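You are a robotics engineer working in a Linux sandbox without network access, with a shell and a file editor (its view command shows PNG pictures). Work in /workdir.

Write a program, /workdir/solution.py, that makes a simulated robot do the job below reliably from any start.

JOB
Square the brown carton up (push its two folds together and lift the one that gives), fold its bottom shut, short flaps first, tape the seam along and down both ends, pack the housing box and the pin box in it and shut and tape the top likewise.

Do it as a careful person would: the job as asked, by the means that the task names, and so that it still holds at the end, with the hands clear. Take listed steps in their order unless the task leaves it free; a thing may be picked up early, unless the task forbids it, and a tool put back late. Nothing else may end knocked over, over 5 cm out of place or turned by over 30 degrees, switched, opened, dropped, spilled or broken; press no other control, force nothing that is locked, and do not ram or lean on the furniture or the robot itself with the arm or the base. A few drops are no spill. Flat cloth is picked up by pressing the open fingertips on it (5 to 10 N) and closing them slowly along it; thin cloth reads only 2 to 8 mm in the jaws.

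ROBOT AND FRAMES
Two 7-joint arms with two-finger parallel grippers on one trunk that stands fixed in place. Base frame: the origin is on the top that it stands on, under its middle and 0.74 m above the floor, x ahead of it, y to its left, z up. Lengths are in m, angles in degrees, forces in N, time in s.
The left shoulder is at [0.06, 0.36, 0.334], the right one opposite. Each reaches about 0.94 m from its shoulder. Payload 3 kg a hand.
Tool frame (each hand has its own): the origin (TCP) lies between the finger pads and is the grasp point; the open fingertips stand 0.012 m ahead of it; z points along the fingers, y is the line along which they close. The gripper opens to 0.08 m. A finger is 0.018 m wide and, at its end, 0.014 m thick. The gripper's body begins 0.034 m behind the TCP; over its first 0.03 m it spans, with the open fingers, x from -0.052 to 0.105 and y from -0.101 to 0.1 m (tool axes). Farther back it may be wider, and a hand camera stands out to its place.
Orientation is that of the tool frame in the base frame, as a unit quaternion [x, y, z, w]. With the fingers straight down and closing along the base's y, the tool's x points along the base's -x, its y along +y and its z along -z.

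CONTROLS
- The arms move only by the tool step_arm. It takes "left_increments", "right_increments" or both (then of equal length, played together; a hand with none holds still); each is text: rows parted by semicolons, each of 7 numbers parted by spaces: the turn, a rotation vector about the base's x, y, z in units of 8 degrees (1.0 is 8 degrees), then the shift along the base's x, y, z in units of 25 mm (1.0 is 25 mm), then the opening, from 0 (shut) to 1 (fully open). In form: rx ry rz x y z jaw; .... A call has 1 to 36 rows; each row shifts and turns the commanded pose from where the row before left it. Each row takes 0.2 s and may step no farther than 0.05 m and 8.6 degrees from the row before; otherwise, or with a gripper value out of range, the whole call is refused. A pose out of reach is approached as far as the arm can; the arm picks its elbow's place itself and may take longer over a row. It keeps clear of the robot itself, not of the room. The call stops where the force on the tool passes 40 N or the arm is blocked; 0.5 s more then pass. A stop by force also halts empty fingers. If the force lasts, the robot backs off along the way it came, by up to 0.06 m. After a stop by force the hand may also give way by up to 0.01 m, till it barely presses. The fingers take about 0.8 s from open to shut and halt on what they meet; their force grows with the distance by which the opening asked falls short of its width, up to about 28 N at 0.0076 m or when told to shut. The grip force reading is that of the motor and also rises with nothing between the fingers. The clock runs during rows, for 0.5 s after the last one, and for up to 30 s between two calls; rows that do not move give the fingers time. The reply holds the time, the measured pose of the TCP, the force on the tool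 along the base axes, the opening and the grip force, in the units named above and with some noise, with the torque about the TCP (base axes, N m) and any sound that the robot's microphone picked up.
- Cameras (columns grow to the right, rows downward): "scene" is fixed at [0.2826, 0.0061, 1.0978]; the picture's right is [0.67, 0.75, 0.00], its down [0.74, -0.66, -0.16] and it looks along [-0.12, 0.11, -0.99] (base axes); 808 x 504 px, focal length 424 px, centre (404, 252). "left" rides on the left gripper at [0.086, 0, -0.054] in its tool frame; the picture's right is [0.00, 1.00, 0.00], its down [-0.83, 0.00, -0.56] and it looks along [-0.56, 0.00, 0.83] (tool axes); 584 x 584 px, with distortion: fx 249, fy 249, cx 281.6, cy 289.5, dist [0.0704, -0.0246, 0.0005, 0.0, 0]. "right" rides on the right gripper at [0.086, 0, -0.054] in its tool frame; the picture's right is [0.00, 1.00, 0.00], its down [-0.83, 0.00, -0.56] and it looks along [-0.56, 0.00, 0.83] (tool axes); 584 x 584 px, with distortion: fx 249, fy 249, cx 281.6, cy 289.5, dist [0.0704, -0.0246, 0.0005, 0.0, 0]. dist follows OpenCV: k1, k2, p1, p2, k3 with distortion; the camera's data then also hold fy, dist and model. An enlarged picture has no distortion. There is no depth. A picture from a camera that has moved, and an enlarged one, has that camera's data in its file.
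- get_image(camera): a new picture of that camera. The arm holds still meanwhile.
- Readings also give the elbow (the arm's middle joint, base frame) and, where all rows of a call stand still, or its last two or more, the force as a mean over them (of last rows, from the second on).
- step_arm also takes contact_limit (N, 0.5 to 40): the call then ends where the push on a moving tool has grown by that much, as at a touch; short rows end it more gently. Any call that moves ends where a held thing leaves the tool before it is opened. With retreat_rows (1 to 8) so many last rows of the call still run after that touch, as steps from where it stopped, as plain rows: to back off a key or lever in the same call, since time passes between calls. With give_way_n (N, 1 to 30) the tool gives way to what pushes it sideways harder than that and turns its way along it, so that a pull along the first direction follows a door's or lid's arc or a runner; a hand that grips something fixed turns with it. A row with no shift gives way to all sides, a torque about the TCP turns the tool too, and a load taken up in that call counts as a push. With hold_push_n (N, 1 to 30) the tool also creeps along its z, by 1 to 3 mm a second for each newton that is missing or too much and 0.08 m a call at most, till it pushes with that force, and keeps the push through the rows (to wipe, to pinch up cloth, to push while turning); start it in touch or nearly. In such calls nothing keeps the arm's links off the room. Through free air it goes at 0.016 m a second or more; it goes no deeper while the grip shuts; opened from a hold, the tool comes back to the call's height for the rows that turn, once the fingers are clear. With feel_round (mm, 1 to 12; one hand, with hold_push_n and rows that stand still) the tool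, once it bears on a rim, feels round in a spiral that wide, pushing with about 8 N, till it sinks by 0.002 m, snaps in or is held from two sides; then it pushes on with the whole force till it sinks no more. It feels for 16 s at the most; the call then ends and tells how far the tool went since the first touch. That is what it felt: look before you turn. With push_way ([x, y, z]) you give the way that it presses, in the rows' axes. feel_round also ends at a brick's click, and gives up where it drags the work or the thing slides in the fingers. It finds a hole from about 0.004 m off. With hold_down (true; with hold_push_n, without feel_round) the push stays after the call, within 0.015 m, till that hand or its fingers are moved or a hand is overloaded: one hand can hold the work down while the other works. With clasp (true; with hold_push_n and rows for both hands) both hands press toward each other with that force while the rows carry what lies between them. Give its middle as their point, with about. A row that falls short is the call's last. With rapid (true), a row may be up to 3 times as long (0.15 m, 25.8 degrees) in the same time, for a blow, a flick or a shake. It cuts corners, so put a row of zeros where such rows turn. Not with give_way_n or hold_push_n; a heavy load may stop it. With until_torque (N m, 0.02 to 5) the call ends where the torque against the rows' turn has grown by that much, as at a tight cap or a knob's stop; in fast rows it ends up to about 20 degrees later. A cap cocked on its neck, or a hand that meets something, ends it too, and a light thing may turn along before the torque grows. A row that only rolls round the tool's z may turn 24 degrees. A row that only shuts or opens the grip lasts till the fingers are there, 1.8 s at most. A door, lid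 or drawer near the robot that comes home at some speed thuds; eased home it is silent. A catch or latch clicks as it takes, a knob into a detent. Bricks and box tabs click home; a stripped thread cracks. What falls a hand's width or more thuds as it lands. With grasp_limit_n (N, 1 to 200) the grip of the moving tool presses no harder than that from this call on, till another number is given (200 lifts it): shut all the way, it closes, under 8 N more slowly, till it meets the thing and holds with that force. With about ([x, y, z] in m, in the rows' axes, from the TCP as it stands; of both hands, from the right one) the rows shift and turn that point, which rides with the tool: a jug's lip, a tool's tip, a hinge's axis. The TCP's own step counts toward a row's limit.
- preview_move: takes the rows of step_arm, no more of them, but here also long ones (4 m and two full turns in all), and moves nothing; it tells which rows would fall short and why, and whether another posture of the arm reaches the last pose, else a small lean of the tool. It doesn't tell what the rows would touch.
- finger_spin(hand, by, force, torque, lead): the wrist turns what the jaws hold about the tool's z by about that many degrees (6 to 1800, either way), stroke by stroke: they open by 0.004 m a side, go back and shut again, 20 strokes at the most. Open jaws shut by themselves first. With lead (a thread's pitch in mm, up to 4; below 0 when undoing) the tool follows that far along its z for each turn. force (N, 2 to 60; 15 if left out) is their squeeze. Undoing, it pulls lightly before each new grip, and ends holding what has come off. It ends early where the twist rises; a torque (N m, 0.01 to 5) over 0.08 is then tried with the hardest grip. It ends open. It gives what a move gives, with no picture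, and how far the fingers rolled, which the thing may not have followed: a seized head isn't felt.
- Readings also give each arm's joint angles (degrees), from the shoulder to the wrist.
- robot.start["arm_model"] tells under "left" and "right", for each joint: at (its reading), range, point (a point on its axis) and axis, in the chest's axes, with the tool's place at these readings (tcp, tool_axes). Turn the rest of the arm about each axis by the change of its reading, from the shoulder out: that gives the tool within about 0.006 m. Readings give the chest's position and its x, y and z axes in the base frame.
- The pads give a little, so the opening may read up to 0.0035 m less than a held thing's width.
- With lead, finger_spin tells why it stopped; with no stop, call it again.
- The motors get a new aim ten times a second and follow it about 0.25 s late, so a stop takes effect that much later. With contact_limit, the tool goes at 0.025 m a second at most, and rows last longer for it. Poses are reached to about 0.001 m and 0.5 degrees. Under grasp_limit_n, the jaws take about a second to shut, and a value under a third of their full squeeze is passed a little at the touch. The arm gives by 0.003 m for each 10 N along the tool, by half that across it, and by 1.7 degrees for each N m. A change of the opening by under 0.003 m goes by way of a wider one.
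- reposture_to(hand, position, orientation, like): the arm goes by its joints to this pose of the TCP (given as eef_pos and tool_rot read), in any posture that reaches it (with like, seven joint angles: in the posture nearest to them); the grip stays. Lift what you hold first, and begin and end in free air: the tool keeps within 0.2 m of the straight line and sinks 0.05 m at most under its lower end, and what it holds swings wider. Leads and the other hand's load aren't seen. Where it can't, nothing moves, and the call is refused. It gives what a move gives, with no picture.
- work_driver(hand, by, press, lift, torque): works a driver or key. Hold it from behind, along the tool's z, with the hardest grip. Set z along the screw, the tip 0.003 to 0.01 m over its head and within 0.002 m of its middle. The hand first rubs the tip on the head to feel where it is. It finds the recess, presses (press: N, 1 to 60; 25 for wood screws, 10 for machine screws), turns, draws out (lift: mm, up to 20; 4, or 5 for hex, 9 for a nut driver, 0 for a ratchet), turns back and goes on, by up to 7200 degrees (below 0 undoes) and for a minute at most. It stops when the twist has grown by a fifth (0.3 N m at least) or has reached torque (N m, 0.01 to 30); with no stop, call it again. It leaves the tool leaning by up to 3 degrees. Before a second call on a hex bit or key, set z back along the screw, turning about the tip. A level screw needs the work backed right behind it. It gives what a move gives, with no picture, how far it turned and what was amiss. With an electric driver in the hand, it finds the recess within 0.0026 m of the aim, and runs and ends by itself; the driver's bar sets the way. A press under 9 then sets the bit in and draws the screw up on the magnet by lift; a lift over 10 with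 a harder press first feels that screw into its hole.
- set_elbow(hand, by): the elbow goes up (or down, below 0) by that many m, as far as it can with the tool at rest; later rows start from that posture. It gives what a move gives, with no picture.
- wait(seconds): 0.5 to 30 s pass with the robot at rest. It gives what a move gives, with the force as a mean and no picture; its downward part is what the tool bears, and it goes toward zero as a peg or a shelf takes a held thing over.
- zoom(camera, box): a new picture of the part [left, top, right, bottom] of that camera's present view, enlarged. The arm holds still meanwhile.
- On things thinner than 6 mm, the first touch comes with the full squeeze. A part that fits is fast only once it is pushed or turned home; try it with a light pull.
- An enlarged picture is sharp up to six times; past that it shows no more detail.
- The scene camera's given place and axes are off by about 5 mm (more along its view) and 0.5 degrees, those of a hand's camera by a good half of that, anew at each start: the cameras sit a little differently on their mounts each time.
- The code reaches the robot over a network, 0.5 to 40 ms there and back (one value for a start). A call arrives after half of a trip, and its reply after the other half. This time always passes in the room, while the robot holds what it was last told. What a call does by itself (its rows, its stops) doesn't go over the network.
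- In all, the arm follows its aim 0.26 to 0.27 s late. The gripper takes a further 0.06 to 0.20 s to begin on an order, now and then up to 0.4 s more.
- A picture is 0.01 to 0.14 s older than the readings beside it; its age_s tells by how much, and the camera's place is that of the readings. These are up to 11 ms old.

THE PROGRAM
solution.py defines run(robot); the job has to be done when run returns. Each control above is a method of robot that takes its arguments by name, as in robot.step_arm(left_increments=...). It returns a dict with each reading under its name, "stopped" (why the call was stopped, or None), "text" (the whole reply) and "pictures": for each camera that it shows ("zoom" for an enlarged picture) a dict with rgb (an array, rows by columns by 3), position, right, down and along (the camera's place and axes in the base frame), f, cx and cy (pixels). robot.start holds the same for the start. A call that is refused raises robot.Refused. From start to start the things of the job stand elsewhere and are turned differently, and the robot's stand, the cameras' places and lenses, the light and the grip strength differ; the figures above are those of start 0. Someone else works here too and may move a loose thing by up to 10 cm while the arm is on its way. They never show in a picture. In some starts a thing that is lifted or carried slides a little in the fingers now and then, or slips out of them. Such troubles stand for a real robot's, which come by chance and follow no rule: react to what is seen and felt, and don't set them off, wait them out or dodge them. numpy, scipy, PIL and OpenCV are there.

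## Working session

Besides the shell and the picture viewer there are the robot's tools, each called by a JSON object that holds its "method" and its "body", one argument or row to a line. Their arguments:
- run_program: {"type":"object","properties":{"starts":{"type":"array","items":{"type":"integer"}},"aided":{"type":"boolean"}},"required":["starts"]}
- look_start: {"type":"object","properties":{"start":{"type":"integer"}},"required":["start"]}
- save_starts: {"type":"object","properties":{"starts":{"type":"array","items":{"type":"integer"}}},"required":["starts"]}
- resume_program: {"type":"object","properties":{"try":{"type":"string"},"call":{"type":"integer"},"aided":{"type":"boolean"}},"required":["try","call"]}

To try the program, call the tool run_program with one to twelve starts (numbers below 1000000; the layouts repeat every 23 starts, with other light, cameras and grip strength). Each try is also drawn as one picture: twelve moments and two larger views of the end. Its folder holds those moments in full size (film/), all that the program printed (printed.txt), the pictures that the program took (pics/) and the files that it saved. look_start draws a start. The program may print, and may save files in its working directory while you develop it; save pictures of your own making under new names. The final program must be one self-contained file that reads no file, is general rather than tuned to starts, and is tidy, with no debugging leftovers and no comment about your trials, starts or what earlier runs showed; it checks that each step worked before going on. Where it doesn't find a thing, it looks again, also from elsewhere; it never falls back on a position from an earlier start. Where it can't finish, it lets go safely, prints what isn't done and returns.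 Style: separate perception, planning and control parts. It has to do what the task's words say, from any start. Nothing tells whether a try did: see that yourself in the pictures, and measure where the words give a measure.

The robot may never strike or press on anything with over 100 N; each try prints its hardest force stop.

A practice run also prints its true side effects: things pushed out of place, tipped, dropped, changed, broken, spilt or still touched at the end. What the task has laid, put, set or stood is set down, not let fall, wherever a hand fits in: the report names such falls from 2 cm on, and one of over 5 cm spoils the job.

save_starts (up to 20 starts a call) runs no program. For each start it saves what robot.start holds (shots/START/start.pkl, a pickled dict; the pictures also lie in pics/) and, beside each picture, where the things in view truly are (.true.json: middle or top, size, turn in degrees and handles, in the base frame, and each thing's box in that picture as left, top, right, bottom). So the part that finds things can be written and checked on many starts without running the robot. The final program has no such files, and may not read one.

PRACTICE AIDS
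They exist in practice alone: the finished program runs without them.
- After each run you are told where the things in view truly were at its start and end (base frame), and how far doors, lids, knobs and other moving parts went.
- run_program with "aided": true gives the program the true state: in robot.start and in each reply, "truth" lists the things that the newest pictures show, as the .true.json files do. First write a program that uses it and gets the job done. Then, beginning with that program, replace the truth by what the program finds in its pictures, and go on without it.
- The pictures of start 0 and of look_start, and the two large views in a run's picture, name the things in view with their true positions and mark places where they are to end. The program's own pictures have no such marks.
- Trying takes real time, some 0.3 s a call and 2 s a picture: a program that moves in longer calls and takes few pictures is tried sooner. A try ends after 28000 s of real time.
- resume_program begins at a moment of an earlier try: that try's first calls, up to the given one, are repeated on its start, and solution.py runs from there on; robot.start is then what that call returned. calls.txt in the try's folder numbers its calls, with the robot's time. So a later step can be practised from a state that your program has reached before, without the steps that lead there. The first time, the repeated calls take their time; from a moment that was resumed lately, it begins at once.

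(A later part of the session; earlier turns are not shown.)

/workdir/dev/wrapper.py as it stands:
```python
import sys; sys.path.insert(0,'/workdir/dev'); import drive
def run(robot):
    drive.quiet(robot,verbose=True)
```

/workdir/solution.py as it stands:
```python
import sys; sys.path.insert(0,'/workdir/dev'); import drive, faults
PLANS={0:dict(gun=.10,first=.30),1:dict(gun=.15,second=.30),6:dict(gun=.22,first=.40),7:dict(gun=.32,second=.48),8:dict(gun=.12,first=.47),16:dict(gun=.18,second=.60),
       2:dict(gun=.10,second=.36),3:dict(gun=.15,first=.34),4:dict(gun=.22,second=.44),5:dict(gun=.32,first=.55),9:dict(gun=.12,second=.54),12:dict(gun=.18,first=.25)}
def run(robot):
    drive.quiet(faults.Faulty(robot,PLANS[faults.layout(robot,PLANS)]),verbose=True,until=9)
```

{"method": "run_program", "body": {
  "starts": [0,1,6,7,8,16,2,3,4,5,9,12],
  "aided": true
}}

```text
start 0: the program ran to its end; ended at 1268 s after 592 calls; force stops 0; side effects: none; picture: runs/108_start0/film.png
truly, at the start (base frame, m): housing box middle [0.196, -0.172, 0.015], turned -57.0 degrees; brown carton inside top [0.16, 0.165, 0.089], turned 90.0 degrees; pin box middle [0.043, -0.122, 0.02], turned -80.0 degrees; brown carton back bottom flap middle [0.209, 0.335, 0.012], turned to 0.0 degrees (shut 90.0, open 0.0)
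truly, at the end (base frame, m): brown carton middle [0.115, -0.004, 0.052], turned 90.0 degrees; housing box middle [0.199, -0.002, 0.019], turned -180.0 degrees; pin box middle [0.177, -0.001, 0.054], turned 1.0 degrees; brown carton back top flap middle [0.289, 0.003, 0.146], turned to 0.4 degrees (shut 90.0, open 0.0); brown carton front top flap middle [0.116, -0.004, 0.146], turned to 0.6 degrees (shut 90.0, open 0.0); brown carton left top flap middle [0.203, -0.122, 0.142], turned to 0.0 degrees (shut 90.0, open 0.0); brown carton right top flap middle [0.201, 0.121, 0.142], turned to -0.0 degrees (shut 90.0, open 0.0); brown carton back wall middle [0.289, 0.003, 0.052], turned to 92.1 degrees (shut 90.0, open 0.0); brown carton left wall middle [0.203, -0.122, 0.052], turned to 87.9 degrees (shut 90.0, open 0.0); brown carton right wall middle [0.201, 0.121, 0.052], turned to 87.9 degrees (shut 90.0, open 0.0); brown carton left bottom flap middle [0.201, -0.079, 0.006], turned to 90.0 degrees (shut 90.0, open 0.0); brown carton back bottom flap middle [0.246, 0.003, 0.002], turned to 90.2 degrees (shut 90.0, open 0.0); brown carton front bottom flap middle [0.159, -0.004, 0.002], turned to 90.1 degrees (shut 90.0, open 0.0); brown carton right bottom flap middle [0.203, 0.078, 0.006], turned to 91.0 degrees (shut 90.0, open 0.0)
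truly, parts that move: brown carton back bottom flap turns from 90 (shut) to 0 (open) degrees: 0 at the start, 0 to 90.4 on the way, 90.2 at the end; brown carton left bottom flap turns from 90 (shut) to 0 (open) degrees: 0 at the start, 0 to 165.1 on the way, 90 at the end; brown carton left wall turns from 90 (shut) to 0 (open) degrees: 2 at the start, 2 to 135 on the way, 87.9 at the end; brown carton front bottom flap turns from 90 (shut) to 0 (open) degrees: 0 at the start, -1.1 to 90.4 on the way, 90.1 at the end; brown carton left top flap turns from 90 (shut) to 0 (open) degrees: 0 at the start, 0 to 0 on the way, 0 at the end; brown carton front top flap turns from 90 (shut) to 0 (open) degrees: 0 at the start, 0 to 2.5 on the way, 0.6 at the end; brown carton back wall turns from 90 (shut) to 0 (open) degrees: 178 at the start, 45 to 178 on the way, 92.1 at the end; brown carton back top flap turns from 90 (shut) to 0 (open) degrees: 0 at the start, 0 to 2.7 on the way, 0.4 at the end
While trying to tape the bottom: a thing slipped out of the fingers.
While trying to pack the boxes: a thing slipped out of the fingers.
== reached 9 call 592 t 1268
real 1174s

start 1: the program ran to its end; ended at 1316 s after 617 calls; force stops 0; side effects: none; picture: runs/108_start1/film.png
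truly, at the start (base frame, m): housing box middle [0.193, -0.101, 0.015], turned 100.0 degrees; brown carton inside top [0.16, 0.115, 0.089], turned 90.0 degrees; pin box middle [0.004, -0.161, 0.02], turned -43.0 degrees; brown carton back bottom flap middle [0.209, 0.285, 0.012], turned to 0.0 degrees (shut 90.0, open 0.0)
truly, at the end (base frame, m): brown carton middle [0.117, -0.005, 0.052], turned 90.0 degrees; housing box middle [0.205, 0.0, 0.019], turned 0.0 degrees; pin box middle [0.178, 0.001, 0.054], turned 0.0 degrees; brown carton front top flap middle [0.117, -0.005, 0.146], turned to 0.1 degrees (shut 90.0, open 0.0); brown carton back top flap middle [0.289, 0.003, 0.146], turned to 0.9 degrees (shut 90.0, open 0.0); brown carton left top flap middle [0.204, -0.123, 0.142], turned to -0.3 degrees (shut 90.0, open 0.0); brown carton right top flap middle [0.203, 0.121, 0.142], turned to 0.0 degrees (shut 90.0, open 0.0); brown carton back wall middle [0.29, 0.003, 0.052], turned to 92.2 degrees (shut 90.0, open 0.0); brown carton left wall middle [0.204, -0.123, 0.052], turned to 87.8 degrees (shut 90.0, open 0.0); brown carton right wall middle [0.203, 0.121, 0.052], turned to 87.8 degrees (shut 90.0, open 0.0); brown carton left bottom flap middle [0.202, -0.08, 0.007], turned to 92.0 degrees (shut 90.0, open 0.0); brown carton front bottom flap middle [0.16, -0.004, 0.002], turned to 90.1 degrees (shut 90.0, open 0.0); brown carton back bottom flap middle [0.247, 0.002, 0.002], turned to 90.2 degrees (shut 90.0, open 0.0); brown carton right bottom flap middle [0.204, 0.078, 0.006], turned to 91.0 degrees (shut 90.0, open 0.0)
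truly, parts that move: brown carton back bottom flap turns from 90 (shut) to 0 (open) degrees: 0 at the start, -1.5 to 90.4 on the way, 90.2 at the end; brown carton left bottom flap turns from 90 (shut) to 0 (open) degrees: 0 at the start, 0 to 165.4 on the way, 92 at the end; brown carton front bottom flap turns from 90 (shut) to 0 (open) degrees: 0 at the start, -0.7 to 90.4 on the way, 90.1 at the end; brown carton left wall turns from 90 (shut) to 0 (open) degrees: 2 at the start, 2 to 135 on the way, 87.8 at the end; brown carton left top flap turns from 90 (shut) to 0 (open) degrees: 0 at the start, -0.3 to 0 on the way, -0.3 at the end; brown carton front top flap turns from 90 (shut) to 0 (open) degrees: 0 at the start, -0.1 to 2.9 on the way, 0.1 at the end; brown carton back wall turns from 90 (shut) to 0 (open) degrees: 178 at the start, 45 to 178 on the way, 92.2 at the end; brown carton back top flap turns from 90 (shut) to 0 (open) degrees: 0 at the start, 0 to 2.4 on the way, 0.9 at the end
While trying to set the boxes aside: the fingertips did not find what they were to drag.
While trying to tape the bottom: a thing slipped out of the fingers.
While trying to pack the boxes: a thing slipped out of the fingers.
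== reached 9 call 616 t 1316
real 1249s

start 6: the program ran to its end; ended at 1371 s after 650 calls; force stops 1, the hardest at 44 N; side effects: dp housings was dropped, not set down; housing box was let fall 20 cm into its place; picture: runs/108_start6/film.png
truly, at the start (base frame, m): housing box middle [0.196, -0.107, 0.015], turned 104.0 degrees; brown carton inside top [0.16, 0.115, 0.089], turned 90.0 degrees; pin box middle [0.072, -0.189, 0.02], turned -155.0 degrees
truly, at the end (base frame, m): brown carton middle [0.111, 0.104, 0.052], turned 89.0 degrees; housing box middle [0.213, 0.034, 0.022], turned 0.0 degrees; brown carton inside top [0.198, 0.102, 0.008], turned 89.0 degrees; pin box middle [0.265, -0.368, 0.02], turned -180.0 degrees
truly, parts that move: brown carton left bottom flap turns from 90 (shut) to 0 (open) degrees: 0 at the start, 0 to 166.9 on the way, 89.8 at the end; brown carton front bottom flap turns from 90 (shut) to 0 (open) degrees: 0 at the start, -0.5 to 90.4 on the way, 90.1 at the end; brown carton left wall turns from 90 (shut) to 0 (open) degrees: 2 at the start, 2 to 135 on the way, 87.8 at the end; brown carton left top flap turns from 90 (shut) to 0 (open) degrees: 0 at the start, 0 to 1.6 on the way, 0.6 at the end; brown carton front top flap turns from 90 (shut) to 0 (open) degrees: 0 at the start, 0 to 2.4 on the way, 0.6 at the end; brown carton back bottom flap turns from 90 (shut) to 0 (open) degrees: 0 at the start, -1.6 to 90.3 on the way, 90.1 at the end; brown carton back wall turns from 90 (shut) to 0 (open) degrees: 178 at the start, 45 to 178 on the way, 92.2 at the end; brown carton back top flap turns from 90 (shut) to 0 (open) degrees: 0 at the start, 0 to 2.3 on the way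, 0.4 at the end
While trying to tape the bottom: a thing slipped out of the fingers.
While trying to pack the boxes: a thing slipped out of the fingers.
While trying to pack the boxes: stopped (left hand): the force on the tool passed its limit at 44 N (the readings are from after the stop); the commanded pose is now the 
While trying to pack the boxes: the housing box is out of reach.
While trying to pack the boxes: the housing box is out of reach.
While trying to pack the boxes: the housing box is out of reach.
While trying to pack the boxes: the housing box is out of reach.
While trying to pack the boxes: the housing box is out of reach.
While trying to pack the boxes: the housing box is out of reach.
GAVE UP
real 1307s

start 7: the program ran to its end; ended at 1380 s after 669 calls; force stops 0; side effects: dp pins was dropped, not set down; pin box was let fall 19 cm into its place; picture: runs/108_start7/film.png
truly, at the start (base frame, m): housing box middle [0.198, -0.205, 0.015], turned 14.0 degrees; brown carton inside top [0.16, 0.115, 0.089], turned 90.0 degrees; pin box middle [0.045, -0.175, 0.02], turned 105.0 degrees; brown carton back bottom flap middle [0.209, 0.285, 0.012], turned to 0.0 degrees (shut 90.0, open 0.0)
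truly, at the end (base frame, m): brown carton middle [0.117, -0.007, 0.052], turned 91.0 degrees; housing box middle [0.2, -0.004, 0.019], turned -180.0 degrees; brown carton inside top [0.204, -0.005, 0.008], turned 91.0 degrees; pin box middle [0.198, -0.087, 0.027], turned 1.0 degrees
truly, parts that move: brown carton back bottom flap turns from 90 (shut) to 0 (open) degrees: 0 at the start, 0 to 90.4 on the way, 90.2 at the end; brown carton left bottom flap turns from 90 (shut) to 0 (open) degrees: 0 at the start, -0.1 to 164.6 on the way, 89.9 at the end; brown carton front bottom flap turns from 90 (shut) to 0 (open) degrees: 0 at the start, -1 to 90.4 on the way, 90.1 at the end; brown carton left wall turns from 90 (shut) to 0 (open) degrees: 2 at the start, 2 to 135 on the way, 87.8 at the end; brown carton left top flap turns from 90 (shut) to 0 (open) degrees: 0 at the start, 0 to 0 on the way, -0 at the end; brown carton front top flap turns from 90 (shut) to 0 (open) degrees: 0 at the start, 0 to 3.5 on the way, 0.8 at the end; brown carton back top flap turns from 90 (shut) to 0 (open) degrees: 0 at the start, -0.7 to 2.9 on the way, -0.7 at the end; brown carton back wall turns from 90 (shut) to 0 (open) degrees: 178 at the start, 45 to 178 on the way, 92.2 at the end
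While trying to tape the bottom: a thing slipped out of the fingers.
While trying to pack the boxes: a thing slipped out of the fingers.
While trying to pack the boxes: the pin box is out of reach.
While trying to pack the boxes: the pin box is out of reach.
While trying to pack the boxes: the pin box is out of reach.
While trying to pack the boxes: the pin box is out of reach.
While trying to pack the boxes: the pin box is out of reach.
While trying to pack the boxes: the pin box is out of reach.
While trying to pack the boxes: the pin box is out of reach.
GAVE UP
real 1304s

start 8: the program ran to its end; ended at 1231 s after 572 calls; force stops 0; side effects: dp housings was dropped, not set down; housing box was let fall 20 cm into its place; picture: runs/108_start8/film.png
truly, at the start (base frame, m): housing box middle [0.197, -0.1, 0.015], turned 80.0 degrees; brown carton inside top [0.16, 0.115, 0.089], turned 90.0 degrees; pin box middle [0.054, -0.152, 0.02], turned 176.0 degrees
truly, at the end (base frame, m): brown carton middle [0.116, -0.004, 0.052], turned 91.0 degrees; housing box middle [0.203, -0.001, 0.019], turned -1.0 degrees; pin box middle [0.178, -0.001, 0.054], turned -179.0 degrees; brown carton front top flap middle [0.116, -0.004, 0.146], turned to 0.2 degrees (shut 90.0, open 0.0); brown carton back top flap middle [0.289, 0.004, 0.146], turned to 0.5 degrees (shut 90.0, open 0.0); brown carton left top flap middle [0.204, -0.122, 0.142], turned to 0.0 degrees (shut 90.0, open 0.0); brown carton right top flap middle [0.201, 0.121, 0.142], turned to -0.0 degrees (shut 90.0, open 0.0); brown carton back wall middle [0.289, 0.004, 0.052], turned to 92.0 degrees (shut 90.0, open 0.0); brown carton left wall middle [0.204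, -0.122, 0.052], turned to 88.0 degrees (shut 90.0, open 0.0); brown carton right wall middle [0.201, 0.121, 0.052], turned to 88.0 degrees (shut 90.0, open 0.0); brown carton left bottom flap middle [0.202, -0.079, 0.006], turned to 90.4 degrees (shut 90.0, open 0.0); brown carton front bottom flap middle [0.159, -0.004, 0.002], turned to 90.2 degrees (shut 90.0, open 0.0); brown carton back bottom flap middle [0.246, 0.003, 0.002], turned to 90.2 degrees (shut 90.0, open 0.0); brown carton right bottom flap middle [0.203, 0.078, 0.007], turned to 91.9 degrees (shut 90.0, open 0.0)
truly, parts that move: brown carton left bottom flap turns from 90 (shut) to 0 (open) degrees: 0 at the start, 0 to 164.5 on the way, 90.4 at the end; brown carton front bottom flap turns from 90 (shut) to 0 (open) degrees: 0 at the start, -1.4 to 90.4 on the way, 90.2 at the end; brown carton left wall turns from 90 (shut) to 0 (open) degrees: 2 at the start, 2 to 135 on the way, 88 at the end; brown carton left top flap turns from 90 (shut) to 0 (open) degrees: 0 at the start, 0 to 0 on the way, 0 at the end; brown carton front top flap turns from 90 (shut) to 0 (open) degrees: 0 at the start, -0.1 to 2.6 on the way, 0.2 at the end; brown carton back bottom flap turns from 90 (shut) to 0 (open) degrees: 0 at the start, 0 to 90.4 on the way, 90.2 at the end; brown carton back wall turns from 90 (shut) to 0 (open) degrees: 178 at the start, 45 to 178 on the way, 92 at the end; brown carton back top flap turns from 90 (shut) to 0 (open) degrees: 0 at the start, -0.4 to 3.6 on the way, 0.5 at the end
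While trying to tape the bottom: a thing slipped out of the fingers.
While trying to pack the boxes: a thing slipped out of the fingers.
== reached 9 call 570 t 1231
real 1240s

start 16: the program ran to its end; ended at 1294 s after 593 calls; force stops 0; side effects: dp pins was dropped, not set down; pin box was let fall 14 cm into its place; picture: runs/108_start16/film.png
truly, at the start (base frame, m): housing box middle [0.182, -0.109, 0.015], turned 94.0 degrees; brown carton inside top [0.16, 0.165, 0.089], turned 90.0 degrees; pin box middle [0.071, -0.166, 0.02], turned 74.0 degrees; brown carton back bottom flap middle [0.209, 0.335, 0.012], turned to 0.0 degrees (shut 90.0, open 0.0)
truly, at the end (base frame, m): brown carton middle [0.116, -0.004, 0.052], turned 90.0 degrees; housing box middle [0.199, -0.002, 0.019], turned 1.0 degrees; pin box middle [0.18, 0.001, 0.054], turned 0.0 degrees; brown carton back top flap middle [0.29, 0.002, 0.147], turned to 0.0 degrees (shut 90.0, open 0.0); brown carton front top flap middle [0.117, -0.004, 0.146], turned to 0.8 degrees (shut 90.0, open 0.0); brown carton left top flap middle [0.203, -0.122, 0.143], turned to 0.0 degrees (shut 90.0, open 0.0); brown carton right top flap middle [0.203, 0.121, 0.143], turned to 0.0 degrees (shut 90.0, open 0.0); brown carton back wall middle [0.29, 0.002, 0.053], turned to 92.2 degrees (shut 90.0, open 0.0); brown carton left wall middle [0.203, -0.122, 0.053], turned to 87.8 degrees (shut 90.0, open 0.0); brown carton right wall middle [0.204, 0.121, 0.053], turned to 87.8 degrees (shut 90.0, open 0.0); brown carton left bottom flap middle [0.202, -0.079, 0.006], turned to 90.6 degrees (shut 90.0, open 0.0); brown carton front bottom flap middle [0.16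, -0.004, 0.002], turned to 90.0 degrees (shut 90.0, open 0.0); brown carton back bottom flap middle [0.247, 0.003, 0.002], turned to 89.9 degrees (shut 90.0, open 0.0); brown carton right bottom flap middle [0.205, 0.078, 0.006], turned to 90.7 degrees (shut 90.0, open 0.0)
truly, parts that move: brown carton back bottom flap turns from 90 (shut) to 0 (open) degrees: 0 at the start, 0 to 90.4 on the way, 89.9 at the end; brown carton left bottom flap turns from 90 (shut) to 0 (open) degrees: 0 at the start, -0.3 to 163.9 on the way, 90.6 at the end; brown carton left wall turns from 90 (shut) to 0 (open) degrees: 2 at the start, 2 to 135 on the way, 87.8 at the end; brown carton front bottom flap turns from 90 (shut) to 0 (open) degrees: 0 at the start, -1.4 to 90.4 on the way, 90 at the end; brown carton left top flap turns from 90 (shut) to 0 (open) degrees: 0 at the start, 0 to 0 on the way, 0 at the end; brown carton front top flap turns from 90 (shut) to 0 (open) degrees: 0 at the start, 0 to 2.7 on the way, 0.8 at the end; brown carton back wall turns from 90 (shut) to 0 (open) degrees: 178 at the start, 45 to 178 on the way, 92.2 at the end; brown carton back top flap turns from 90 (shut) to 0 (open) degrees: 0 at the start, -0.1 to 2.4 on the way, 0 at the end
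While trying to set the boxes aside: a thing slipped out of the fingers.
While trying to tape the bottom: a thing slipped out of the fingers.
While trying to pack the boxes: a thing slipped out of the fingers.
== reached 9 call 593 t 1294
real 1242s

start 2: the program ran to its end; ended at 1435 s after 675 calls; force stops 6, the hardest at 57 N; side effects: none; picture: runs/108_start2/film.png
truly, at the start (base frame, m): housing box middle [0.092, 0.176, 0.015], turned 35.0 degrees; brown carton inside top [0.09, -0.165, 0.089], turned -90.0 degrees; pin box middle [0.215, 0.147, 0.02], turned -77.0 degrees; leaflet middle [0.529, -0.25, 0.133], turned -90.0 degrees; brown carton back top flap middle [0.229, -0.335, 0.012], turned to 0.0 degrees (shut 90.0, open 0.0); red tape gun middle [0.164, -0.586, 0.029], turned 10.0 degrees; clipboard middle [0.5, 0.28, 0.009], turned -84.0 degrees
truly, at the end (base frame, m): brown carton middle [0.289, 0.014, 0.052], turned -91.0 degrees; housing box middle [0.196, 0.019, 0.019], turned 0.0 degrees; brown carton inside top [0.202, 0.016, 0.008], turned -91.0 degrees; pin box middle [0.223, -0.036, 0.035], turned 0.0 degrees
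truly, parts that move: brown carton back top flap turns from 90 (shut) to 0 (open) degrees: 0 at the start, -0.4 to 3 on the way, -0.4 at the end; brown carton left top flap turns from 90 (shut) to 0 (open) degrees: 0 at the start, 0 to 80.1 on the way, 43.1 at the end; brown carton left wall turns from 90 (shut) to 0 (open) degrees: 2 at the start, 2 to 135 on the way, 88 at the end; brown carton front top flap turns from 90 (shut) to 0 (open) degrees: 0 at the start, 0 to 2 on the way, 0.3 at the end; brown carton left bottom flap turns from 90 (shut) to 0 (open) degrees: 0 at the start, -0.1 to 162.2 on the way, 89.8 at the end; brown carton front bottom flap turns from 90 (shut) to 0 (open) degrees: 0 at the start, -1.2 to 90.4 on the way, 90.1 at the end; brown carton back wall turns from 90 (shut) to 0 (open) degrees: 178 at the start, 45 to 178 on the way, 92 at the end; brown carton back bottom flap turns from 90 (shut) to 0 (open) degrees: 0 at the start, -0.1 to 90.4 on the way, 90 at the end
While trying to tape the bottom: a thing slipped out of the fingers.
While trying to pack the boxes: a thing slipped out of the fingers.
While trying to pack the boxes: stopped in row 5 (right hand): the force on the tool passed its limit at 57 N (the readings are from after the stop); the commanded pose i
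While trying to pack the boxes: stopped in row 6 (right hand): the force on the tool passed its limit at 41 N (the readings are from after the stop); the commanded pose i
While trying to pack the boxes: a finger met something beside the pin box.
While trying to pack the boxes: stopped in row 6 (right hand): the force on the tool passed its limit at 40 N (the readings are from after the stop); the commanded pose i
While trying to pack the boxes: stopped in row 6 (right hand): the force on the tool passed its limit at 40 N (the readings are from after the stop); the commanded pose i
While trying to pack the boxes: stopped in row 6 (right hand): the force on the tool passed its limit at 40 N (the readings are from after the stop); the commanded pose i
While trying to pack the boxes: stopped in row 6 (right hand): the force on the tool passed its limit at 40 N (the readings are from after the stop); the commanded pose i
GAVE UP
real 1360s

start 3: the program ran to its end; ended at 1197 s after 641 calls; force stops 0; side effects: dp gun on the floor; picture: runs/108_start3/film.png
truly, at the start (base frame, m): housing box middle [0.066, 0.174, 0.015], turned 157.0 degrees; brown carton inside top [0.101, -0.061, 0.089], turned -100.0 degrees; pin box middle [0.243, 0.132, 0.02], turned -16.0 degrees; leaflet middle [0.559, -0.073, 0.133], turned -87.0 degrees; clipboard middle [0.5, 0.38, 0.009], turned -84.0 degrees; brown carton left top flap middle [0.239, -0.049, 0.009], turned to 0.0 degrees (shut 90.0, open 0.0); brown carton front top flap middle [0.237, -0.084, 0.002], turned to 0.0 degrees (shut 90.0, open 0.0)
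truly, at the end (base frame, m): brown carton middle [0.101, -0.046, 0.137], turned -94.0 degrees; housing box middle [0.25, 0.269, 0.015], turned 0.0 degrees; brown carton inside top [0.188, -0.051, 0.181], turned -94.0 degrees; pin box middle [0.265, 0.367, 0.02], turned 0.0 degrees
truly, parts that move: brown carton left top flap turns from 90 (shut) to 0 (open) degrees: 0 at the start, 0 to 0.3 on the way, 0.2 at the end; brown carton front top flap turns from 90 (shut) to 0 (open) degrees: 0 at the start, 0 to 3.1 on the way, 1.1 at the end; brown carton left wall turns from 90 (shut) to 0 (open) degrees: 2 at the start, 2 to 135 on the way, 90.4 at the end; brown carton left bottom flap turns from 90 (shut) to 0 (open) degrees: 0 at the start, -0.1 to 165.5 on the way, 95.2 at the end; brown carton front bottom flap turns from 90 (shut) to 0 (open) degrees: 0 at the start, -0.7 to 90.5 on the way, 90.5 at the end; brown carton back top flap turns from 90 (shut) to 0 (open) degrees: 0 at the start, -0.2 to 1.6 on the way, 0.4 at the end; brown carton back wall turns from 90 (shut) to 0 (open) degrees: 178 at the start, 45 to 178 on the way, 89.6 at the end; brown carton back bottom flap turns from 90 (shut) to 0 (open) degrees: 0 at the start, -1.5 to 90.5 on the way, 90.3 at the end
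While trying to tape the bottom: a thing slipped out of the fingers.
While trying to tape the bottom: a thing slipped out of the fingers.
While trying to tape the bottom: the tape gun is nowhere to be seen.
While trying to tape the bottom: the tape gun is nowhere to be seen.
While trying to tape the bottom: the tape gun is nowhere to be seen.
While trying to tape the bottom: the tape gun is nowhere to be seen.
While trying to tape the bottom: the tape gun is nowhere to be seen.
While trying to tape the bottom: the tape gun is nowhere to be seen.
GAVE UP
real 1225s

start 4: the program ran to its end; ended at 960 s after 570 calls; force stops 0; side effects: none; picture: runs/108_start4/film.png
truly, at the start (base frame, m): housing box middle [0.105, 0.181, 0.015], turned -96.0 degrees; brown carton inside top [0.137, -0.1, 0.089], turned -72.0 degrees; pin box middle [0.233, 0.165, 0.02], turned 107.0 degrees; leaflet middle [0.537, -0.137, 0.133], turned -85.0 degrees; brown carton back top flap middle [0.321, -0.219, 0.012], turned to 0.0 degrees (shut 90.0, open 0.0); clipboard middle [0.5, 0.28, 0.009], turned -84.0 degrees; brown carton back wall middle [0.231, -0.248, 0.012], turned to 178.0 degrees (shut 90.0, open 0.0); brown carton front top flap middle [0.269, -0.058, 0.002], turned to 0.0 degrees (shut 90.0, open 0.0); brown carton left top flap middle [0.255, -0.025, 0.009], turned to 0.0 degrees (shut 90.0, open 0.0); brown carton back bottom flap middle [0.142, -0.276, 0.012], turned to 0.0 degrees (shut 90.0, open 0.0); brown carton left wall middle [0.169, -0.053, 0.009], turned to 2.0 degrees (shut 90.0, open 0.0)
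truly, at the end (base frame, m): brown carton middle [0.103, -0.041, 0.137], turned -96.0 degrees; housing box middle [0.251, 0.268, 0.015], turned 179.0 degrees; brown carton inside top [0.189, -0.049, 0.181], turned -96.0 degrees; pin box middle [0.265, 0.368, 0.02], turned 180.0 degrees
truly, parts that move: brown carton back top flap turns from 90 (shut) to 0 (open) degrees: 0 at the start, 0 to 3.1 on the way, 0.3 at the end; brown carton back wall turns from 90 (shut) to 0 (open) degrees: 178 at the start, 45 to 178 on the way, 89.5 at the end; brown carton front top flap turns from 90 (shut) to 0 (open) degrees: 0 at the start, 0 to 2.7 on the way, 1.1 at the end; brown carton left top flap turns from 90 (shut) to 0 (open) degrees: 0 at the start, 0 to 0.3 on the way, 0.1 at the end; brown carton back bottom flap turns from 90 (shut) to 0 (open) degrees: 0 at the start, 0 to 90.5 on the way, 53.5 at the end; brown carton left wall turns from 90 (shut) to 0 (open) degrees: 2 at the start, 2 to 135 on the way, 90.5 at the end; brown carton left bottom flap turns from 90 (shut) to 0 (open) degrees: 0 at the start, -0.4 to 165.4 on the way, 95.7 at the end; brown carton front bottom flap turns from 90 (shut) to 0 (open) degrees: 0 at the start, -1.3 to 90.5 on the way, 53.5 at the end
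While trying to tape the bottom: a thing slipped out of the fingers.
While trying to tape the bottom: the tape gun is nowhere to be seen.
While trying to tape the bottom: the tape gun is nowhere to be seen.
While trying to tape the bottom: the tape gun is nowhere to be seen.
While trying to tape the bottom: the tape gun is nowhere to be seen.
While trying to tape the bottom: the tape gun is nowhere to be seen.
While trying to tape the bottom: the tape gun is nowhere to be seen.
While trying to tape the bottom: the tape gun is nowhere to be seen.
GAVE UP
real 789s

start 5: the program ran to its end; ended at 1187 s after 542 calls; force stops 0; side effects: dp housings was dropped, not set down; housing box was let fall 10 cm into its place; picture: runs/108_start5/film.png
truly, at the start (base frame, m): housing box middle [0.067, 0.124, 0.015], turned -100.0 degrees; brown carton inside top [0.1, -0.174, 0.089], turned -89.0 degrees; pin box middle [0.343, 0.045, 0.02], turned -138.0 degrees; leaflet middle [0.523, -0.193, 0.133], turned -91.0 degrees; red tape gun middle [0.243, -0.574, 0.029], turned -3.0 degrees; brown carton back top flap middle [0.24, -0.342, 0.012], turned to 0.0 degrees (shut 90.0, open 0.0); brown carton left top flap middle [0.234, -0.137, 0.009], turned to 0.0 degrees (shut 90.0, open 0.0); brown carton front top flap middle [0.238, -0.172, 0.002], turned to 0.0 degrees (shut 90.0, open 0.0); clipboard middle [0.5, 0.28, 0.009], turned -84.0 degrees; brown carton back wall middle [0.147, -0.343, 0.012], turned to 178.0 degrees (shut 90.0, open 0.0)
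truly, at the end (base frame, m): brown carton middle [0.291, 0.001, 0.052], turned -91.0 degrees; housing box middle [0.21, -0.003, 0.019], turned -180.0 degrees; pin box middle [0.18, -0.001, 0.054], turned -1.0 degrees; brown carton back top flap middle [0.118, -0.001, 0.146], turned to 0.9 degrees (shut 90.0, open 0.0); brown carton front top flap middle [0.29, 0.001, 0.146], turned to 0.3 degrees (shut 90.0, open 0.0); brown carton left top flap middle [0.206, 0.121, 0.142], turned to 0.2 degrees (shut 90.0, open 0.0); brown carton right top flap middle [0.201, -0.122, 0.142], turned to -0.0 degrees (shut 90.0, open 0.0); brown carton back wall middle [0.117, -0.001, 0.052], turned to 91.9 degrees (shut 90.0, open 0.0); brown carton left wall middle [0.206, 0.122, 0.052], turned to 88.1 degrees (shut 90.0, open 0.0); brown carton right wall middle [0.201, -0.122, 0.052], turned to 88.1 degrees (shut 90.0, open 0.0); brown carton left bottom flap middle [0.207, 0.078, 0.007], turned to 91.3 degrees (shut 90.0, open 0.0); brown carton front bottom flap middle [0.247, 0.002, 0.002], turned to 90.3 degrees (shut 90.0, open 0.0); brown carton back bottom flap middle [0.16, -0.002, 0.002], turned to 90.1 degrees (shut 90.0, open 0.0); brown carton right bottom flap middle [0.201, -0.079, 0.008], turned to 92.7 degrees (shut 90.0, open 0.0)
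truly, parts that move: brown carton back top flap turns from 90 (shut) to 0 (open) degrees: 0 at the start, 0 to 2.2 on the way, 0.9 at the end; brown carton left top flap turns from 90 (shut) to 0 (open) degrees: 0 at the start, 0 to 0.3 on the way, 0.2 at the end; brown carton front top flap turns from 90 (shut) to 0 (open) degrees: 0 at the start, 0 to 2.8 on the way, 0.3 at the end; brown carton back wall turns from 90 (shut) to 0 (open) degrees: 178 at the start, 45 to 178 on the way, 91.9 at the end; brown carton left wall turns from 90 (shut) to 0 (open) degrees: 2 at the start, 2 to 135 on the way, 88.1 at the end; brown carton left bottom flap turns from 90 (shut) to 0 (open) degrees: 0 at the start, -0.6 to 169.8 on the way, 91.3 at the end; brown carton front bottom flap turns from 90 (shut) to 0 (open) degrees: 0 at the start, -1.4 to 90.4 on the way, 90.3 at the end; brown carton back bottom flap turns from 90 (shut) to 0 (open) degrees: 0 at the start, -0.2 to 90.5 on the way, 90.1 at the end
While trying to tape the bottom: a thing slipped out of the fingers.
While trying to pack the boxes: a thing slipped out of the fingers.
== reached 9 call 542 t 1187
real 1122s

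start 9: the program ran to its end; ended at 1271 s after 605 calls; force stops 0; side effects: dp pins was dropped, not set down; pin box was let fall 19 cm into its place; picture: runs/108_start9/film.png
truly, at the start (base frame, m): housing box middle [0.114, 0.112, 0.015], turned -84.0 degrees; brown carton inside top [0.09, -0.165, 0.089], turned -90.0 degrees; pin box middle [0.254, 0.135, 0.02], turned 35.0 degrees; leaflet middle [0.529, -0.25, 0.133], turned -90.0 degrees; red tape gun middle [0.164, -0.586, 0.029], turned 10.0 degrees; brown carton right top flap middle [0.225, -0.37, 0.005], turned to -0.0 degrees (shut 90.0, open 0.0); brown carton back top flap middle [0.229, -0.335, 0.012], turned to 0.0 degrees (shut 90.0, open 0.0); brown carton left top flap middle [0.225, -0.13, 0.009], turned to 0.0 degrees (shut 90.0, open 0.0)
truly, at the end (base frame, m): brown carton middle [0.288, 0.009, 0.052], turned -91.0 degrees; housing box middle [0.204, 0.006, 0.019], turned 0.0 degrees; brown carton inside top [0.201, 0.011, 0.008], turned -91.0 degrees; pin box middle [0.188, 0.107, 0.035], turned 1.0 degrees
truly, parts that move: brown carton right top flap turns from 90 (shut) to 0 (open) degrees: -0 at the start, -0 to -0 on the way, 0 at the end; brown carton back top flap turns from 90 (shut) to 0 (open) degrees: 0 at the start, -0.3 to 3.2 on the way, -0.3 at the end; brown carton left top flap turns from 90 (shut) to 0 (open) degrees: 0 at the start, 0 to 2.2 on the way, 0.6 at the end; brown carton left wall turns from 90 (shut) to 0 (open) degrees: 2 at the start, 2 to 135 on the way, 88 at the end; brown carton front top flap turns from 90 (shut) to 0 (open) degrees: 0 at the start, 0 to 3 on the way, 0.4 at the end; brown carton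 left bottom flap turns from 90 (shut) to 0 (open) degrees: 0 at the start, 0 to 165 on the way, 89.9 at the end; brown carton front bottom flap turns from 90 (shut) to 0 (open) degrees: 0 at the start, -1.4 to 90.4 on the way, 90 at the end; brown carton back wall turns from 90 (shut) to 0 (open) degrees: 178 at the start, 45 to 178 on the way, 92 at the end
While trying to tape the bottom: a thing slipped out of the fingers.
While trying to pack the boxes: a thing slipped out of the fingers.
While trying to pack the boxes: the pin box is out of reach.
While trying to pack the boxes: the pin box is out of reach.
While trying to pack the boxes: the pin box is out of reach.
While trying to pack the boxes: the pin box is out of reach.
While trying to pack the boxes: the pin box is out of reach.
While trying to pack the boxes: the pin box is out of reach.
While trying to pack the boxes: the pin box is out of reach.
GAVE UP
real 1245s

start 12: the program ran to its end; ended at 1330 s after 628 calls; force stops 2, the hardest at 52 N; side effects: none; picture: runs/108_start12/film.png
truly, at the start (base frame, m): housing box middle [0.042, 0.162, 0.015], turned -24.0 degrees; brown carton inside top [0.134, -0.146, 0.089], turned -81.0 degrees; pin box middle [0.218, 0.146, 0.02], turned 116.0 degrees; leaflet middle [0.566, -0.134, 0.133], turned -90.0 degrees; brown carton back top flap middle [0.297, -0.293, 0.012], turned to 0.0 degrees (shut 90.0, open 0.0); red tape gun middle [0.255, -0.6, 0.029], turned 34.0 degrees; clipboard middle [0.5, 0.28, 0.009], turned -84.0 degrees; brown carton back wall middle [0.204, -0.307, 0.012], turned to 178.0 degrees (shut 90.0, open 0.0); brown carton left top flap middle [0.262, -0.091, 0.009], turned to 0.0 degrees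 (shut 90.0, open 0.0); brown carton front top flap middle [0.271, -0.125, 0.002], turned to 0.0 degrees (shut 90.0, open 0.0)
truly, at the end (base frame, m): brown carton middle [0.288, 0.002, 0.052], turned -91.0 degrees; housing box middle [0.198, 0.006, 0.019], turned 179.0 degrees; pin box middle [0.177, 0.002, 0.054], turned 179.0 degrees; brown carton front top flap middle [0.288, 0.002, 0.146], turned to 0.1 degrees (shut 90.0, open 0.0); brown carton back top flap middle [0.115, -0.001, 0.146], turned to 0.4 degrees (shut 90.0, open 0.0); brown carton left top flap middle [0.203, 0.123, 0.142], turned to -1.5 degrees (shut 90.0, open 0.0); brown carton right top flap middle [0.2, -0.121, 0.142], turned to -0.0 degrees (shut 90.0, open 0.0); brown carton back wall middle [0.115, -0.001, 0.052], turned to 92.2 degrees (shut 90.0, open 0.0); brown carton left wall middle [0.203, 0.122, 0.052], turned to 87.8 degrees (shut 90.0, open 0.0); brown carton right wall middle [0.199, -0.121, 0.052], turned to 87.8 degrees (shut 90.0, open 0.0); brown carton left bottom flap middle [0.204, 0.079, 0.007], turned to 91.4 degrees (shut 90.0, open 0.0); brown carton front bottom flap middle [0.245, 0.003, 0.002], turned to 90.3 degrees (shut 90.0, open 0.0); brown carton back bottom flap middle [0.158, -0.002, 0.002], turned to 90.1 degrees (shut 90.0, open 0.0); brown carton right bottom flap middle [0.199, -0.078, 0.006], turned to 91.1 degrees (shut 90.0, open 0.0)
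truly, parts that move: brown carton back top flap turns from 90 (shut) to 0 (open) degrees: 0 at the start, -0.3 to 3.2 on the way, 0.4 at the end; brown carton back wall turns from 90 (shut) to 0 (open) degrees: 178 at the start, 45 to 178 on the way, 92.2 at the end; brown carton left top flap turns from 90 (shut) to 0 (open) degrees: 0 at the start, -1.7 to 1.8 on the way, -1.5 at the end; brown carton front top flap turns from 90 (shut) to 0 (open) degrees: 0 at the start, 0 to 3.5 on the way, 0.1 at the end; brown carton left wall turns from 90 (shut) to 0 (open) degrees: 2 at the start, 2 to 135 on the way, 87.8 at the end; brown carton left bottom flap turns from 90 (shut) to 0 (open) degrees: 0 at the start, -0.7 to 164.3 on the way, 91.4 at the end; brown carton front bottom flap turns from 90 (shut) to 0 (open) degrees: 0 at the start, -1.5 to 90.6 on the way, 90.3 at the end; brown carton back bottom flap turns from 90 (shut) to 0 (open) degrees: 0 at the start, 0 to 90.6 on the way, 90.1 at the end
While trying to tape the bottom: a thing slipped out of the fingers.
While trying to pack the boxes: a thing slipped out of the fingers.
While trying to pack the boxes: stopped in row 5 (right hand): the force on the tool passed its limit at 52 N (the readings are from after the stop); the commanded pose i
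While trying to pack the boxes: stopped in row 5 (right hand): the force on the tool passed its limit at 44 N (the readings are from after the stop); the commanded pose i
== reached 9 call 627 t 1330
real 1272s
```

```bash
cd /workdir; cp dev/wrapper.py solution.py; for s in 0 1 6 7 8 16 2 3 4 5 9 12; do echo "-- $s"; grep -B3 -A14 "FAULT dropped gun" runs/108_start$s/log.txt | grep "FAULT\|find_gun" | head -3 | cut -c1-150;  grep -A40 "FAULT dropped gun" runs/108_start$s/log.txt | grep "find_gun" | head -1 | cut -c1-150; done; grep -n "slipped" runs/108_start3/log.txt
```

```text
-- 0
   FAULT dropped gun at [0.1566, 0.5882, 0.0899] chest axes: [[1.0, 0.0, 0.0001], [0.0, 1.0, 0.0], [-0.0001, 0.0, 1.0]]
   [307|pic28] find_gun [0.139, 0.577, 187.167] a0.94 v1.00 | redtapegun:[0.137, 0.577, 0.029],-173.0
   [307|pic28] find_gun [0.139, 0.577, 187.167] a0.94 v1.00 | redtapegun:[0.137, 0.577, 0.029],-173.0
-- 1
   FAULT dropped gun at [0.0287, 0.6015, 0.0676] chest axes: [[1.0, 0.0, 0.0001], [0.0, 1.0, 0.0], [-0.0001, 0.0, 1.0]]
   [348|pic31] find_gun [-0.009, 0.59, 198.168] a0.94 v1.00 | redtapegun:[-0.008, 0.589, 0.029],-162.0
   [348|pic31] find_gun [-0.009, 0.59, 198.168] a0.94 v1.00 | redtapegun:[-0.008, 0.589, 0.029],-162.0
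-- 6
   FAULT dropped gun at [0.2426, 0.5821, 0.1723] chest axes: [[1.0, 0.0, 0.0001], [0.0, 1.0, 0.0], [-0.0001, 0.0, 1.0]]
   [337|pic29] find_gun [0.242, 0.6, 184.501] a0.97 v1.00 | redtapegun:[0.242, 0.598, 0.029],-176.0
   [337|pic29] find_gun [0.242, 0.6, 184.501] a0.97 v1.00 | redtapegun:[0.242, 0.598, 0.029],-176.0
-- 7
   FAULT dropped gun at [0.2275, 0.7077, 0.1218] chest axes: [[1.0, 0.0, 0.0001], [0.0, 1.0, 0.0], [-0.0001, 0.0, 1.0]]
   [347|pic30] find_gun [0.174, 0.762, 264.551] a1.00 v0.20 | redtapegun:[0.204, 0.753, 0.029],-146.0
   [350|pic31] find_gun [0.0, 0.0, 0.0] a0.00 v0.00 | 
   [347|pic30] find_gun [0.174, 0.762, 264.551] a1.00 v0.20 | redtapegun:[0.204, 0.753, 0.029],-146.0
-- 8
   FAULT dropped gun at [0.062, 0.6055, 0.0587] chest axes: [[1.0, 0.0, 0.0001], [0.0, 1.0, 0.0], [-0.0001, 0.0, 1.0]]
   [324|pic29] find_gun [0.022, 0.591, 199.35] a0.94 v1.00 | redtapegun:[0.024, 0.589, 0.029],-161.0
   [324|pic29] find_gun [0.022, 0.591, 199.35] a0.94 v1.00 | redtapegun:[0.024, 0.589, 0.029],-161.0
-- 16
   FAULT dropped gun at [0.2188, 0.6002, 0.1229] chest axes: [[1.0, 0.0, 0.0001], [0.0, 1.0, 0.0], [-0.0001, 0.0, 1.0]]
   [340|pic31] find_gun [0.208, 0.627, 204.185] a0.95 v1.00 | redtapegun:[0.207, 0.626, 0.029],-157.0
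   [340|pic31] find_gun [0.208, 0.627, 204.185] a0.95 v1.00 | redtapegun:[0.207, 0.626, 0.029],-157.0
-- 2
   FAULT dropped gun at [0.1669, -0.6453, 0.068] chest axes: [[1.0, 0.0, 0.0001], [0.0, 1.0, 0.0], [-0.0001, 0.0, 1.0]]
   [313|pic29] find_gun [0.193, -0.639, 344.997] a0.95 v1.00 | redtapegun:[0.194, -0.638, 0.029],-16.0
   [313|pic29] find_gun [0.193, -0.639, 344.997] a0.95 v1.00 | redtapegun:[0.194, -0.638, 0.029],-16.0
-- 3
   FAULT dropped gun at [0.333, -0.5527, 0.0896] chest axes: [[1.0, 0.0, 0.0001], [0.0, 1.0, 0.0], [-0.0001, 0.0, 1.0]]
   [321|pic31] find_gun [0.345, -0.557, 326.453] a0.93 v1.00 | redtapegun:[0.346, -0.556, 0.029],-34.0
   [321|pic31] find_gun [0.345, -0.557, 326.453] a0.93 v1.00 | redtapegun:[0.346, -0.556, 0.029],-34.0
-- 4
   FAULT dropped gun at [0.2934, -0.6157, 0.2201] heard: thud
   [322|pic30] find_gun [0.0, 0.0, 0.0] a0.00 v0.00 | redtapegun:[0.094, -0.568, 0.027],38.0,t176
   [326|pic31] find_gun [0.0, 0.0, 0.0] a0.00 v0.00 | 
   [322|pic30] find_gun [0.0, 0.0, 0.0] a0.00 v0.00 | redtapegun:[0.094, -0.568, 0.027],38.0,t176
-- 5
   FAULT dropped gun at [0.3659, -0.6919, 0.2626] heard: thud
   [302|pic29] find_gun [0.338, -0.781, 9.78] a0.96 v1.00 | redtapegun:[0.339, -0.78, 0.029],10.0
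   [302|pic29] find_gun [0.338, -0.781, 9.78] a0.96 v1.00 | redtapegun:[0.339, -0.78, 0.029],10.0
-- 9
   FAULT dropped gun at [0.1779, -0.6539, 0.0956] chest axes: [[1.0, 0.0, 0.0001], [0.0, 1.0, 0.0], [-0.0001, 0.0, 1.0]]
   [280|pic27] find_gun [0.221, -0.713, 352.099] a0.94 v1.00 | redtapegun:[0.222, -0.711, 0.029],-8.0
   [280|pic27] find_gun [0.221, -0.713, 352.099] a0.94 v1.00 | redtapegun:[0.222, -0.711, 0.029],-8.0
-- 12
   FAULT dropped gun at [0.2897, -0.5167, 0.0737] chest axes: [[1.0, 0.0, 0.0001], [0.0, 1.0, 0.0], [-0.0001, 0.0, 1.0]]
   [320|pic30] find_gun [0.301, -0.449, -0.825] a0.92 v0.96 | redtapegun:[0.301, -0.449, 0.029],-2.0
   [330|pic31] find_gun [0.314, -0.456, -1.823] a0.94 v1.00 | redtapegun:[0.314, -0.454, 0.029],-2.0
   [320|pic30] find_gun [0.301, -0.449, -0.825] a0.92 v0.96 | redtapegun:[0.301, -0.449, 0.029],-2.0
233:While trying to tape the bottom: a thing slipped out of the fingers.
313:While trying to tape the bottom: a thing slipped out of the fingers.
```

```bash
cd /workdir; n=$(grep -n "slipped" runs/108_start3/log.txt | sed -n 2p | cut -d: -f1); sed -n "$((n-9)),$((n+6))p" runs/108_start3/log.txt | cut -c1-210; echo; grep "find_gun" runs/108_start4/log.txt | head -14 | cut -c1-140; grep -B4 -A1 "did not find what" runs/108_start1/log.txt | cut -c1-200;  grep -A12 "did not find what" runs/108_start1/log.txt | grep find_box | head -6| cut -c1-200
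```

```text
   [409] l p[0.1503, -0.0048, 0.2007] F[-0.1, 2.6, 11.5] o0.0501 M[0.6, 3.3, 11.6] q[-31, 60, 104, 154, -64, 69, 27] r p[0.1624, -0.3002, 0.311] F[-0.5, -5.0, -4.3] o0.022 T-0.95 M[-0.7, -5.1, -4.4] g44 q[-2, -
   [410] l p[0.1503, -0.0047, 0.2007] F[1.4, 3.4, 11.6] o0.0501 M[0.4, 3.5, 11.4] q[-31, 60, 104, 154, -64, 69, 27] r p[0.1621, -0.3012, 0.311] F[0.4, -6.7, -5.2] o0.022 T-1.16 M[0.1, -6.4, -5.2] g44 q[-2, -20,
   [411] l p[0.1504, -0.0047, 0.2007] F[0.7, 3.1, 12.6] o0.0501 M[0.7, 3.5, 12.1] q[-31, 60, 104, 154, -64, 69, 27] r p[0.1626, -0.3007, 0.3113] F[-1.0, -7.2, -4.3] o0.022 T-1.2 M[-0.3, -6.9, -3.9] g44 q[-2, -2
   [412] l p[0.1504, -0.0045, 0.2007] F[-0.1, 3.5, 12.3] o0.0501 q[-31, 60, 104, 154, -64, 69, 27] r p[0.1621, -0.2993, 0.2753] F[-1.0, -8.6, -3.2] o0.022 T-1.28 g44 q[-2, -14, 2, 160, 16, 115, -44] {'hold_push
   [413] l p[0.1504, -0.0045, 0.2007] F[-0.5, 4.2, 11.7] o0.0501 M[0.9, 4.3, 11.8] q[-31, 60, 104, 154, -64, 69, 27] r p[0.1621, -0.2993, 0.2753] F[-0.1, -7.6, -3.7] o0.022 T-1.26 M[-0.5, -7.7, -3.8] g45 q[-2, 
   [414] l p[0.1503, -0.0046, 0.2007] F[0.2, 4.0, 11.7] o0.0501 M[0.8, 4.1, 11.7] q[-31, 60, 104, 154, -64, 69, 27] r p[0.1646, -0.2614, 0.3016] F[-0.2, -4.3, -3.4] o0.022 T-0.86 M[-0.1, -4.0, -3.3] g44 q[1, -1
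   [415] l p[0.1503, -0.0046, 0.2007] F[1.4, 3.6, 11.9] o0.0501 q[-31, 60, 104, 154, -64, 69, 27] r p[0.1631, -0.28, 0.3115] F[-0.4, 0.3, -3.9] o0.022 T-0.21 g44 q[-1, -21, 6, 158, 19, 121, -26] 
   [416] l p[0.1491, -0.0046, 0.3986] F[0.3, -0.1, 0.4] o0.0501 q[-32, 61, 130, 137, -42, 92, 23] 
   [423] reposture_to heard: thud, thud, thud stopped (right hand): the held thing left the tool; the commanded pose is now the measured one
While trying to tape the bottom: a thing slipped out of the fingers.
   [424] l p[0.4107, 0.3607, 0.7908] F[-0.4, 0.1, 0.6] o0.0621 M[0.0, -0.0, 0.0] q[0, -40, 0, 100, 0, 80, -20] 
   [425] r p[0.3399, -0.5962, 0.3039] F[0.3, -0.6, 0.5] o0.0 T0.0 g35 q[-36, -42, -1, 168, -31, 33, -17] 
   [431|pic34] find_gun [0.0, 0.0, 0.0] a0.00 v0.00 | 
   [435|pic35] scene :[0.101, -0.046, 0.137],-94.0 inside:[0.188, -0.051, 0.181],-94.0
   [435|pic35] find_gun [0.0, 0.0, 0.0] a0.00 v0.00 | 
   [438|pic36] find_gun [0.0, 0.0, 0.0] a0.00 v0.00 | 

   [301|pic29] find_gun [0.249, -0.557, 6.267] a0.92 v1.00 | redtapegun:[0.248, -0.556, 0.029],5.0
   [322|pic30] find_gun [0.0, 0.0, 0.0] a0.00 v0.00 | redtapegun:[0.094, -0.568, 0.027],38.0,t176
   [326|pic31] find_gun [0.0, 0.0, 0.0] a0.00 v0.00 | 
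   [329|pic32] find_gun [0.0, 0.0, 0.0] a0.00 v0.00 | 
   [331|pic33] find_gun [0.0, 0.0, 0.0] a0.00 v0.00 | 
   [333|pic34] find_gun [0.0, 0.0, 0.0] a0.00 v0.00 | 
   [335|pic35] find_gun [0.0, 0.0, 0.0] a0.00 v0.00 | 
   [338|pic36] find_gun [0.0, 0.0, 0.0] a0.00 v0.00 | 
   [343|pic37] find_gun [0.0, 0.0, 0.0] a0.00 v0.00 | 
   [345|pic38] find_gun [0.0, 0.0, 0.0] a0.00 v0.00 | 
   [347|pic39] find_gun [-0.045, -0.587, -19.994] a0.24 v0.22 | redtapegun:[0.094, -0.568, 0.027],38.0,t176
   [349|pic40] find_gun [0.0, 0.0, 0.0] a0.00 v0.00 | 
   [352|pic41] find_gun [0.0, 0.0, 0.0] a0.00 v0.00 | 
   [358|pic42] find_gun [0.0, 0.0, 0.0] a0.00 v0.00 | redtapegun:[0.094, -0.568, 0.027],38.0,t176
   [51|pic10] find_box [0.024, -0.135, 137.603] a0.58 v1.00 | pinbox:[0.004, -0.161, 0.02],-43.0
   [52] l p[0.027, -0.1747, 0.1281] F[0.0, -0.2, 0.1] o0.0 T0.0 M[0.0, 0.0, 0.1] g24 q[33, 32, 53, 128, 18, 37, -22] 
   [53] l p[0.0299, -0.1778, 0.0705] F[0.5, 0.0, -0.7] o0.0 T0.0 g24 q[38, 40, 47, 126, 14, 32, -23] {'contact_limit': 10}
   [54] l p[0.0299, -0.1784, 0.0502] F[1.0, -0.2, -0.6] o0.0 T0.0 g24 q[40, 43, 45, 125, 13, 31, -24] {'contact_limit': 2.5}
While trying to set the boxes aside: the fingertips did not find what they were to drag.
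   [55] l p[0.0308, -0.1781, 0.2213] F[-0.2, 0.1, 0.7] o0.0 T-0.02 g24 q[24, 20, 62, 126, 24, 50, -21]  left hand out of reach, approached as far as the arm can: row 18 (row 18: the arm would meet the
   [61|pic11] find_box [0.0, 0.0, 0.0] a0.00 v0.00 | housingbox:[0.25, -0.269, 0.015],0.0
   [61|pic11] find_box [0.0, 0.0, 0.0] a0.00 v0.00 | housingbox:[0.25, -0.269, 0.015],0.0
   [61|pic11] find_box [0.0, 0.0, 0.0] a0.00 v0.00 | housingbox:[0.25, -0.269, 0.015],0.0
   [61|pic11] find_box [-0.034, -0.103, 140.899] a1.00 v1.00 | pinbox:[-0.035, -0.102, 0.02],-39.0
   [61|pic11] find_box [-0.028, -0.101, 136.742] a0.52 v1.00 | pinbox:[-0.035, -0.102, 0.02],-39.0
   [61|pic11] find_box [-0.002, -0.099, 145.244] a0.43 v1.00 | pinbox:[-0.035, -0.102, 0.02],-39.0
```

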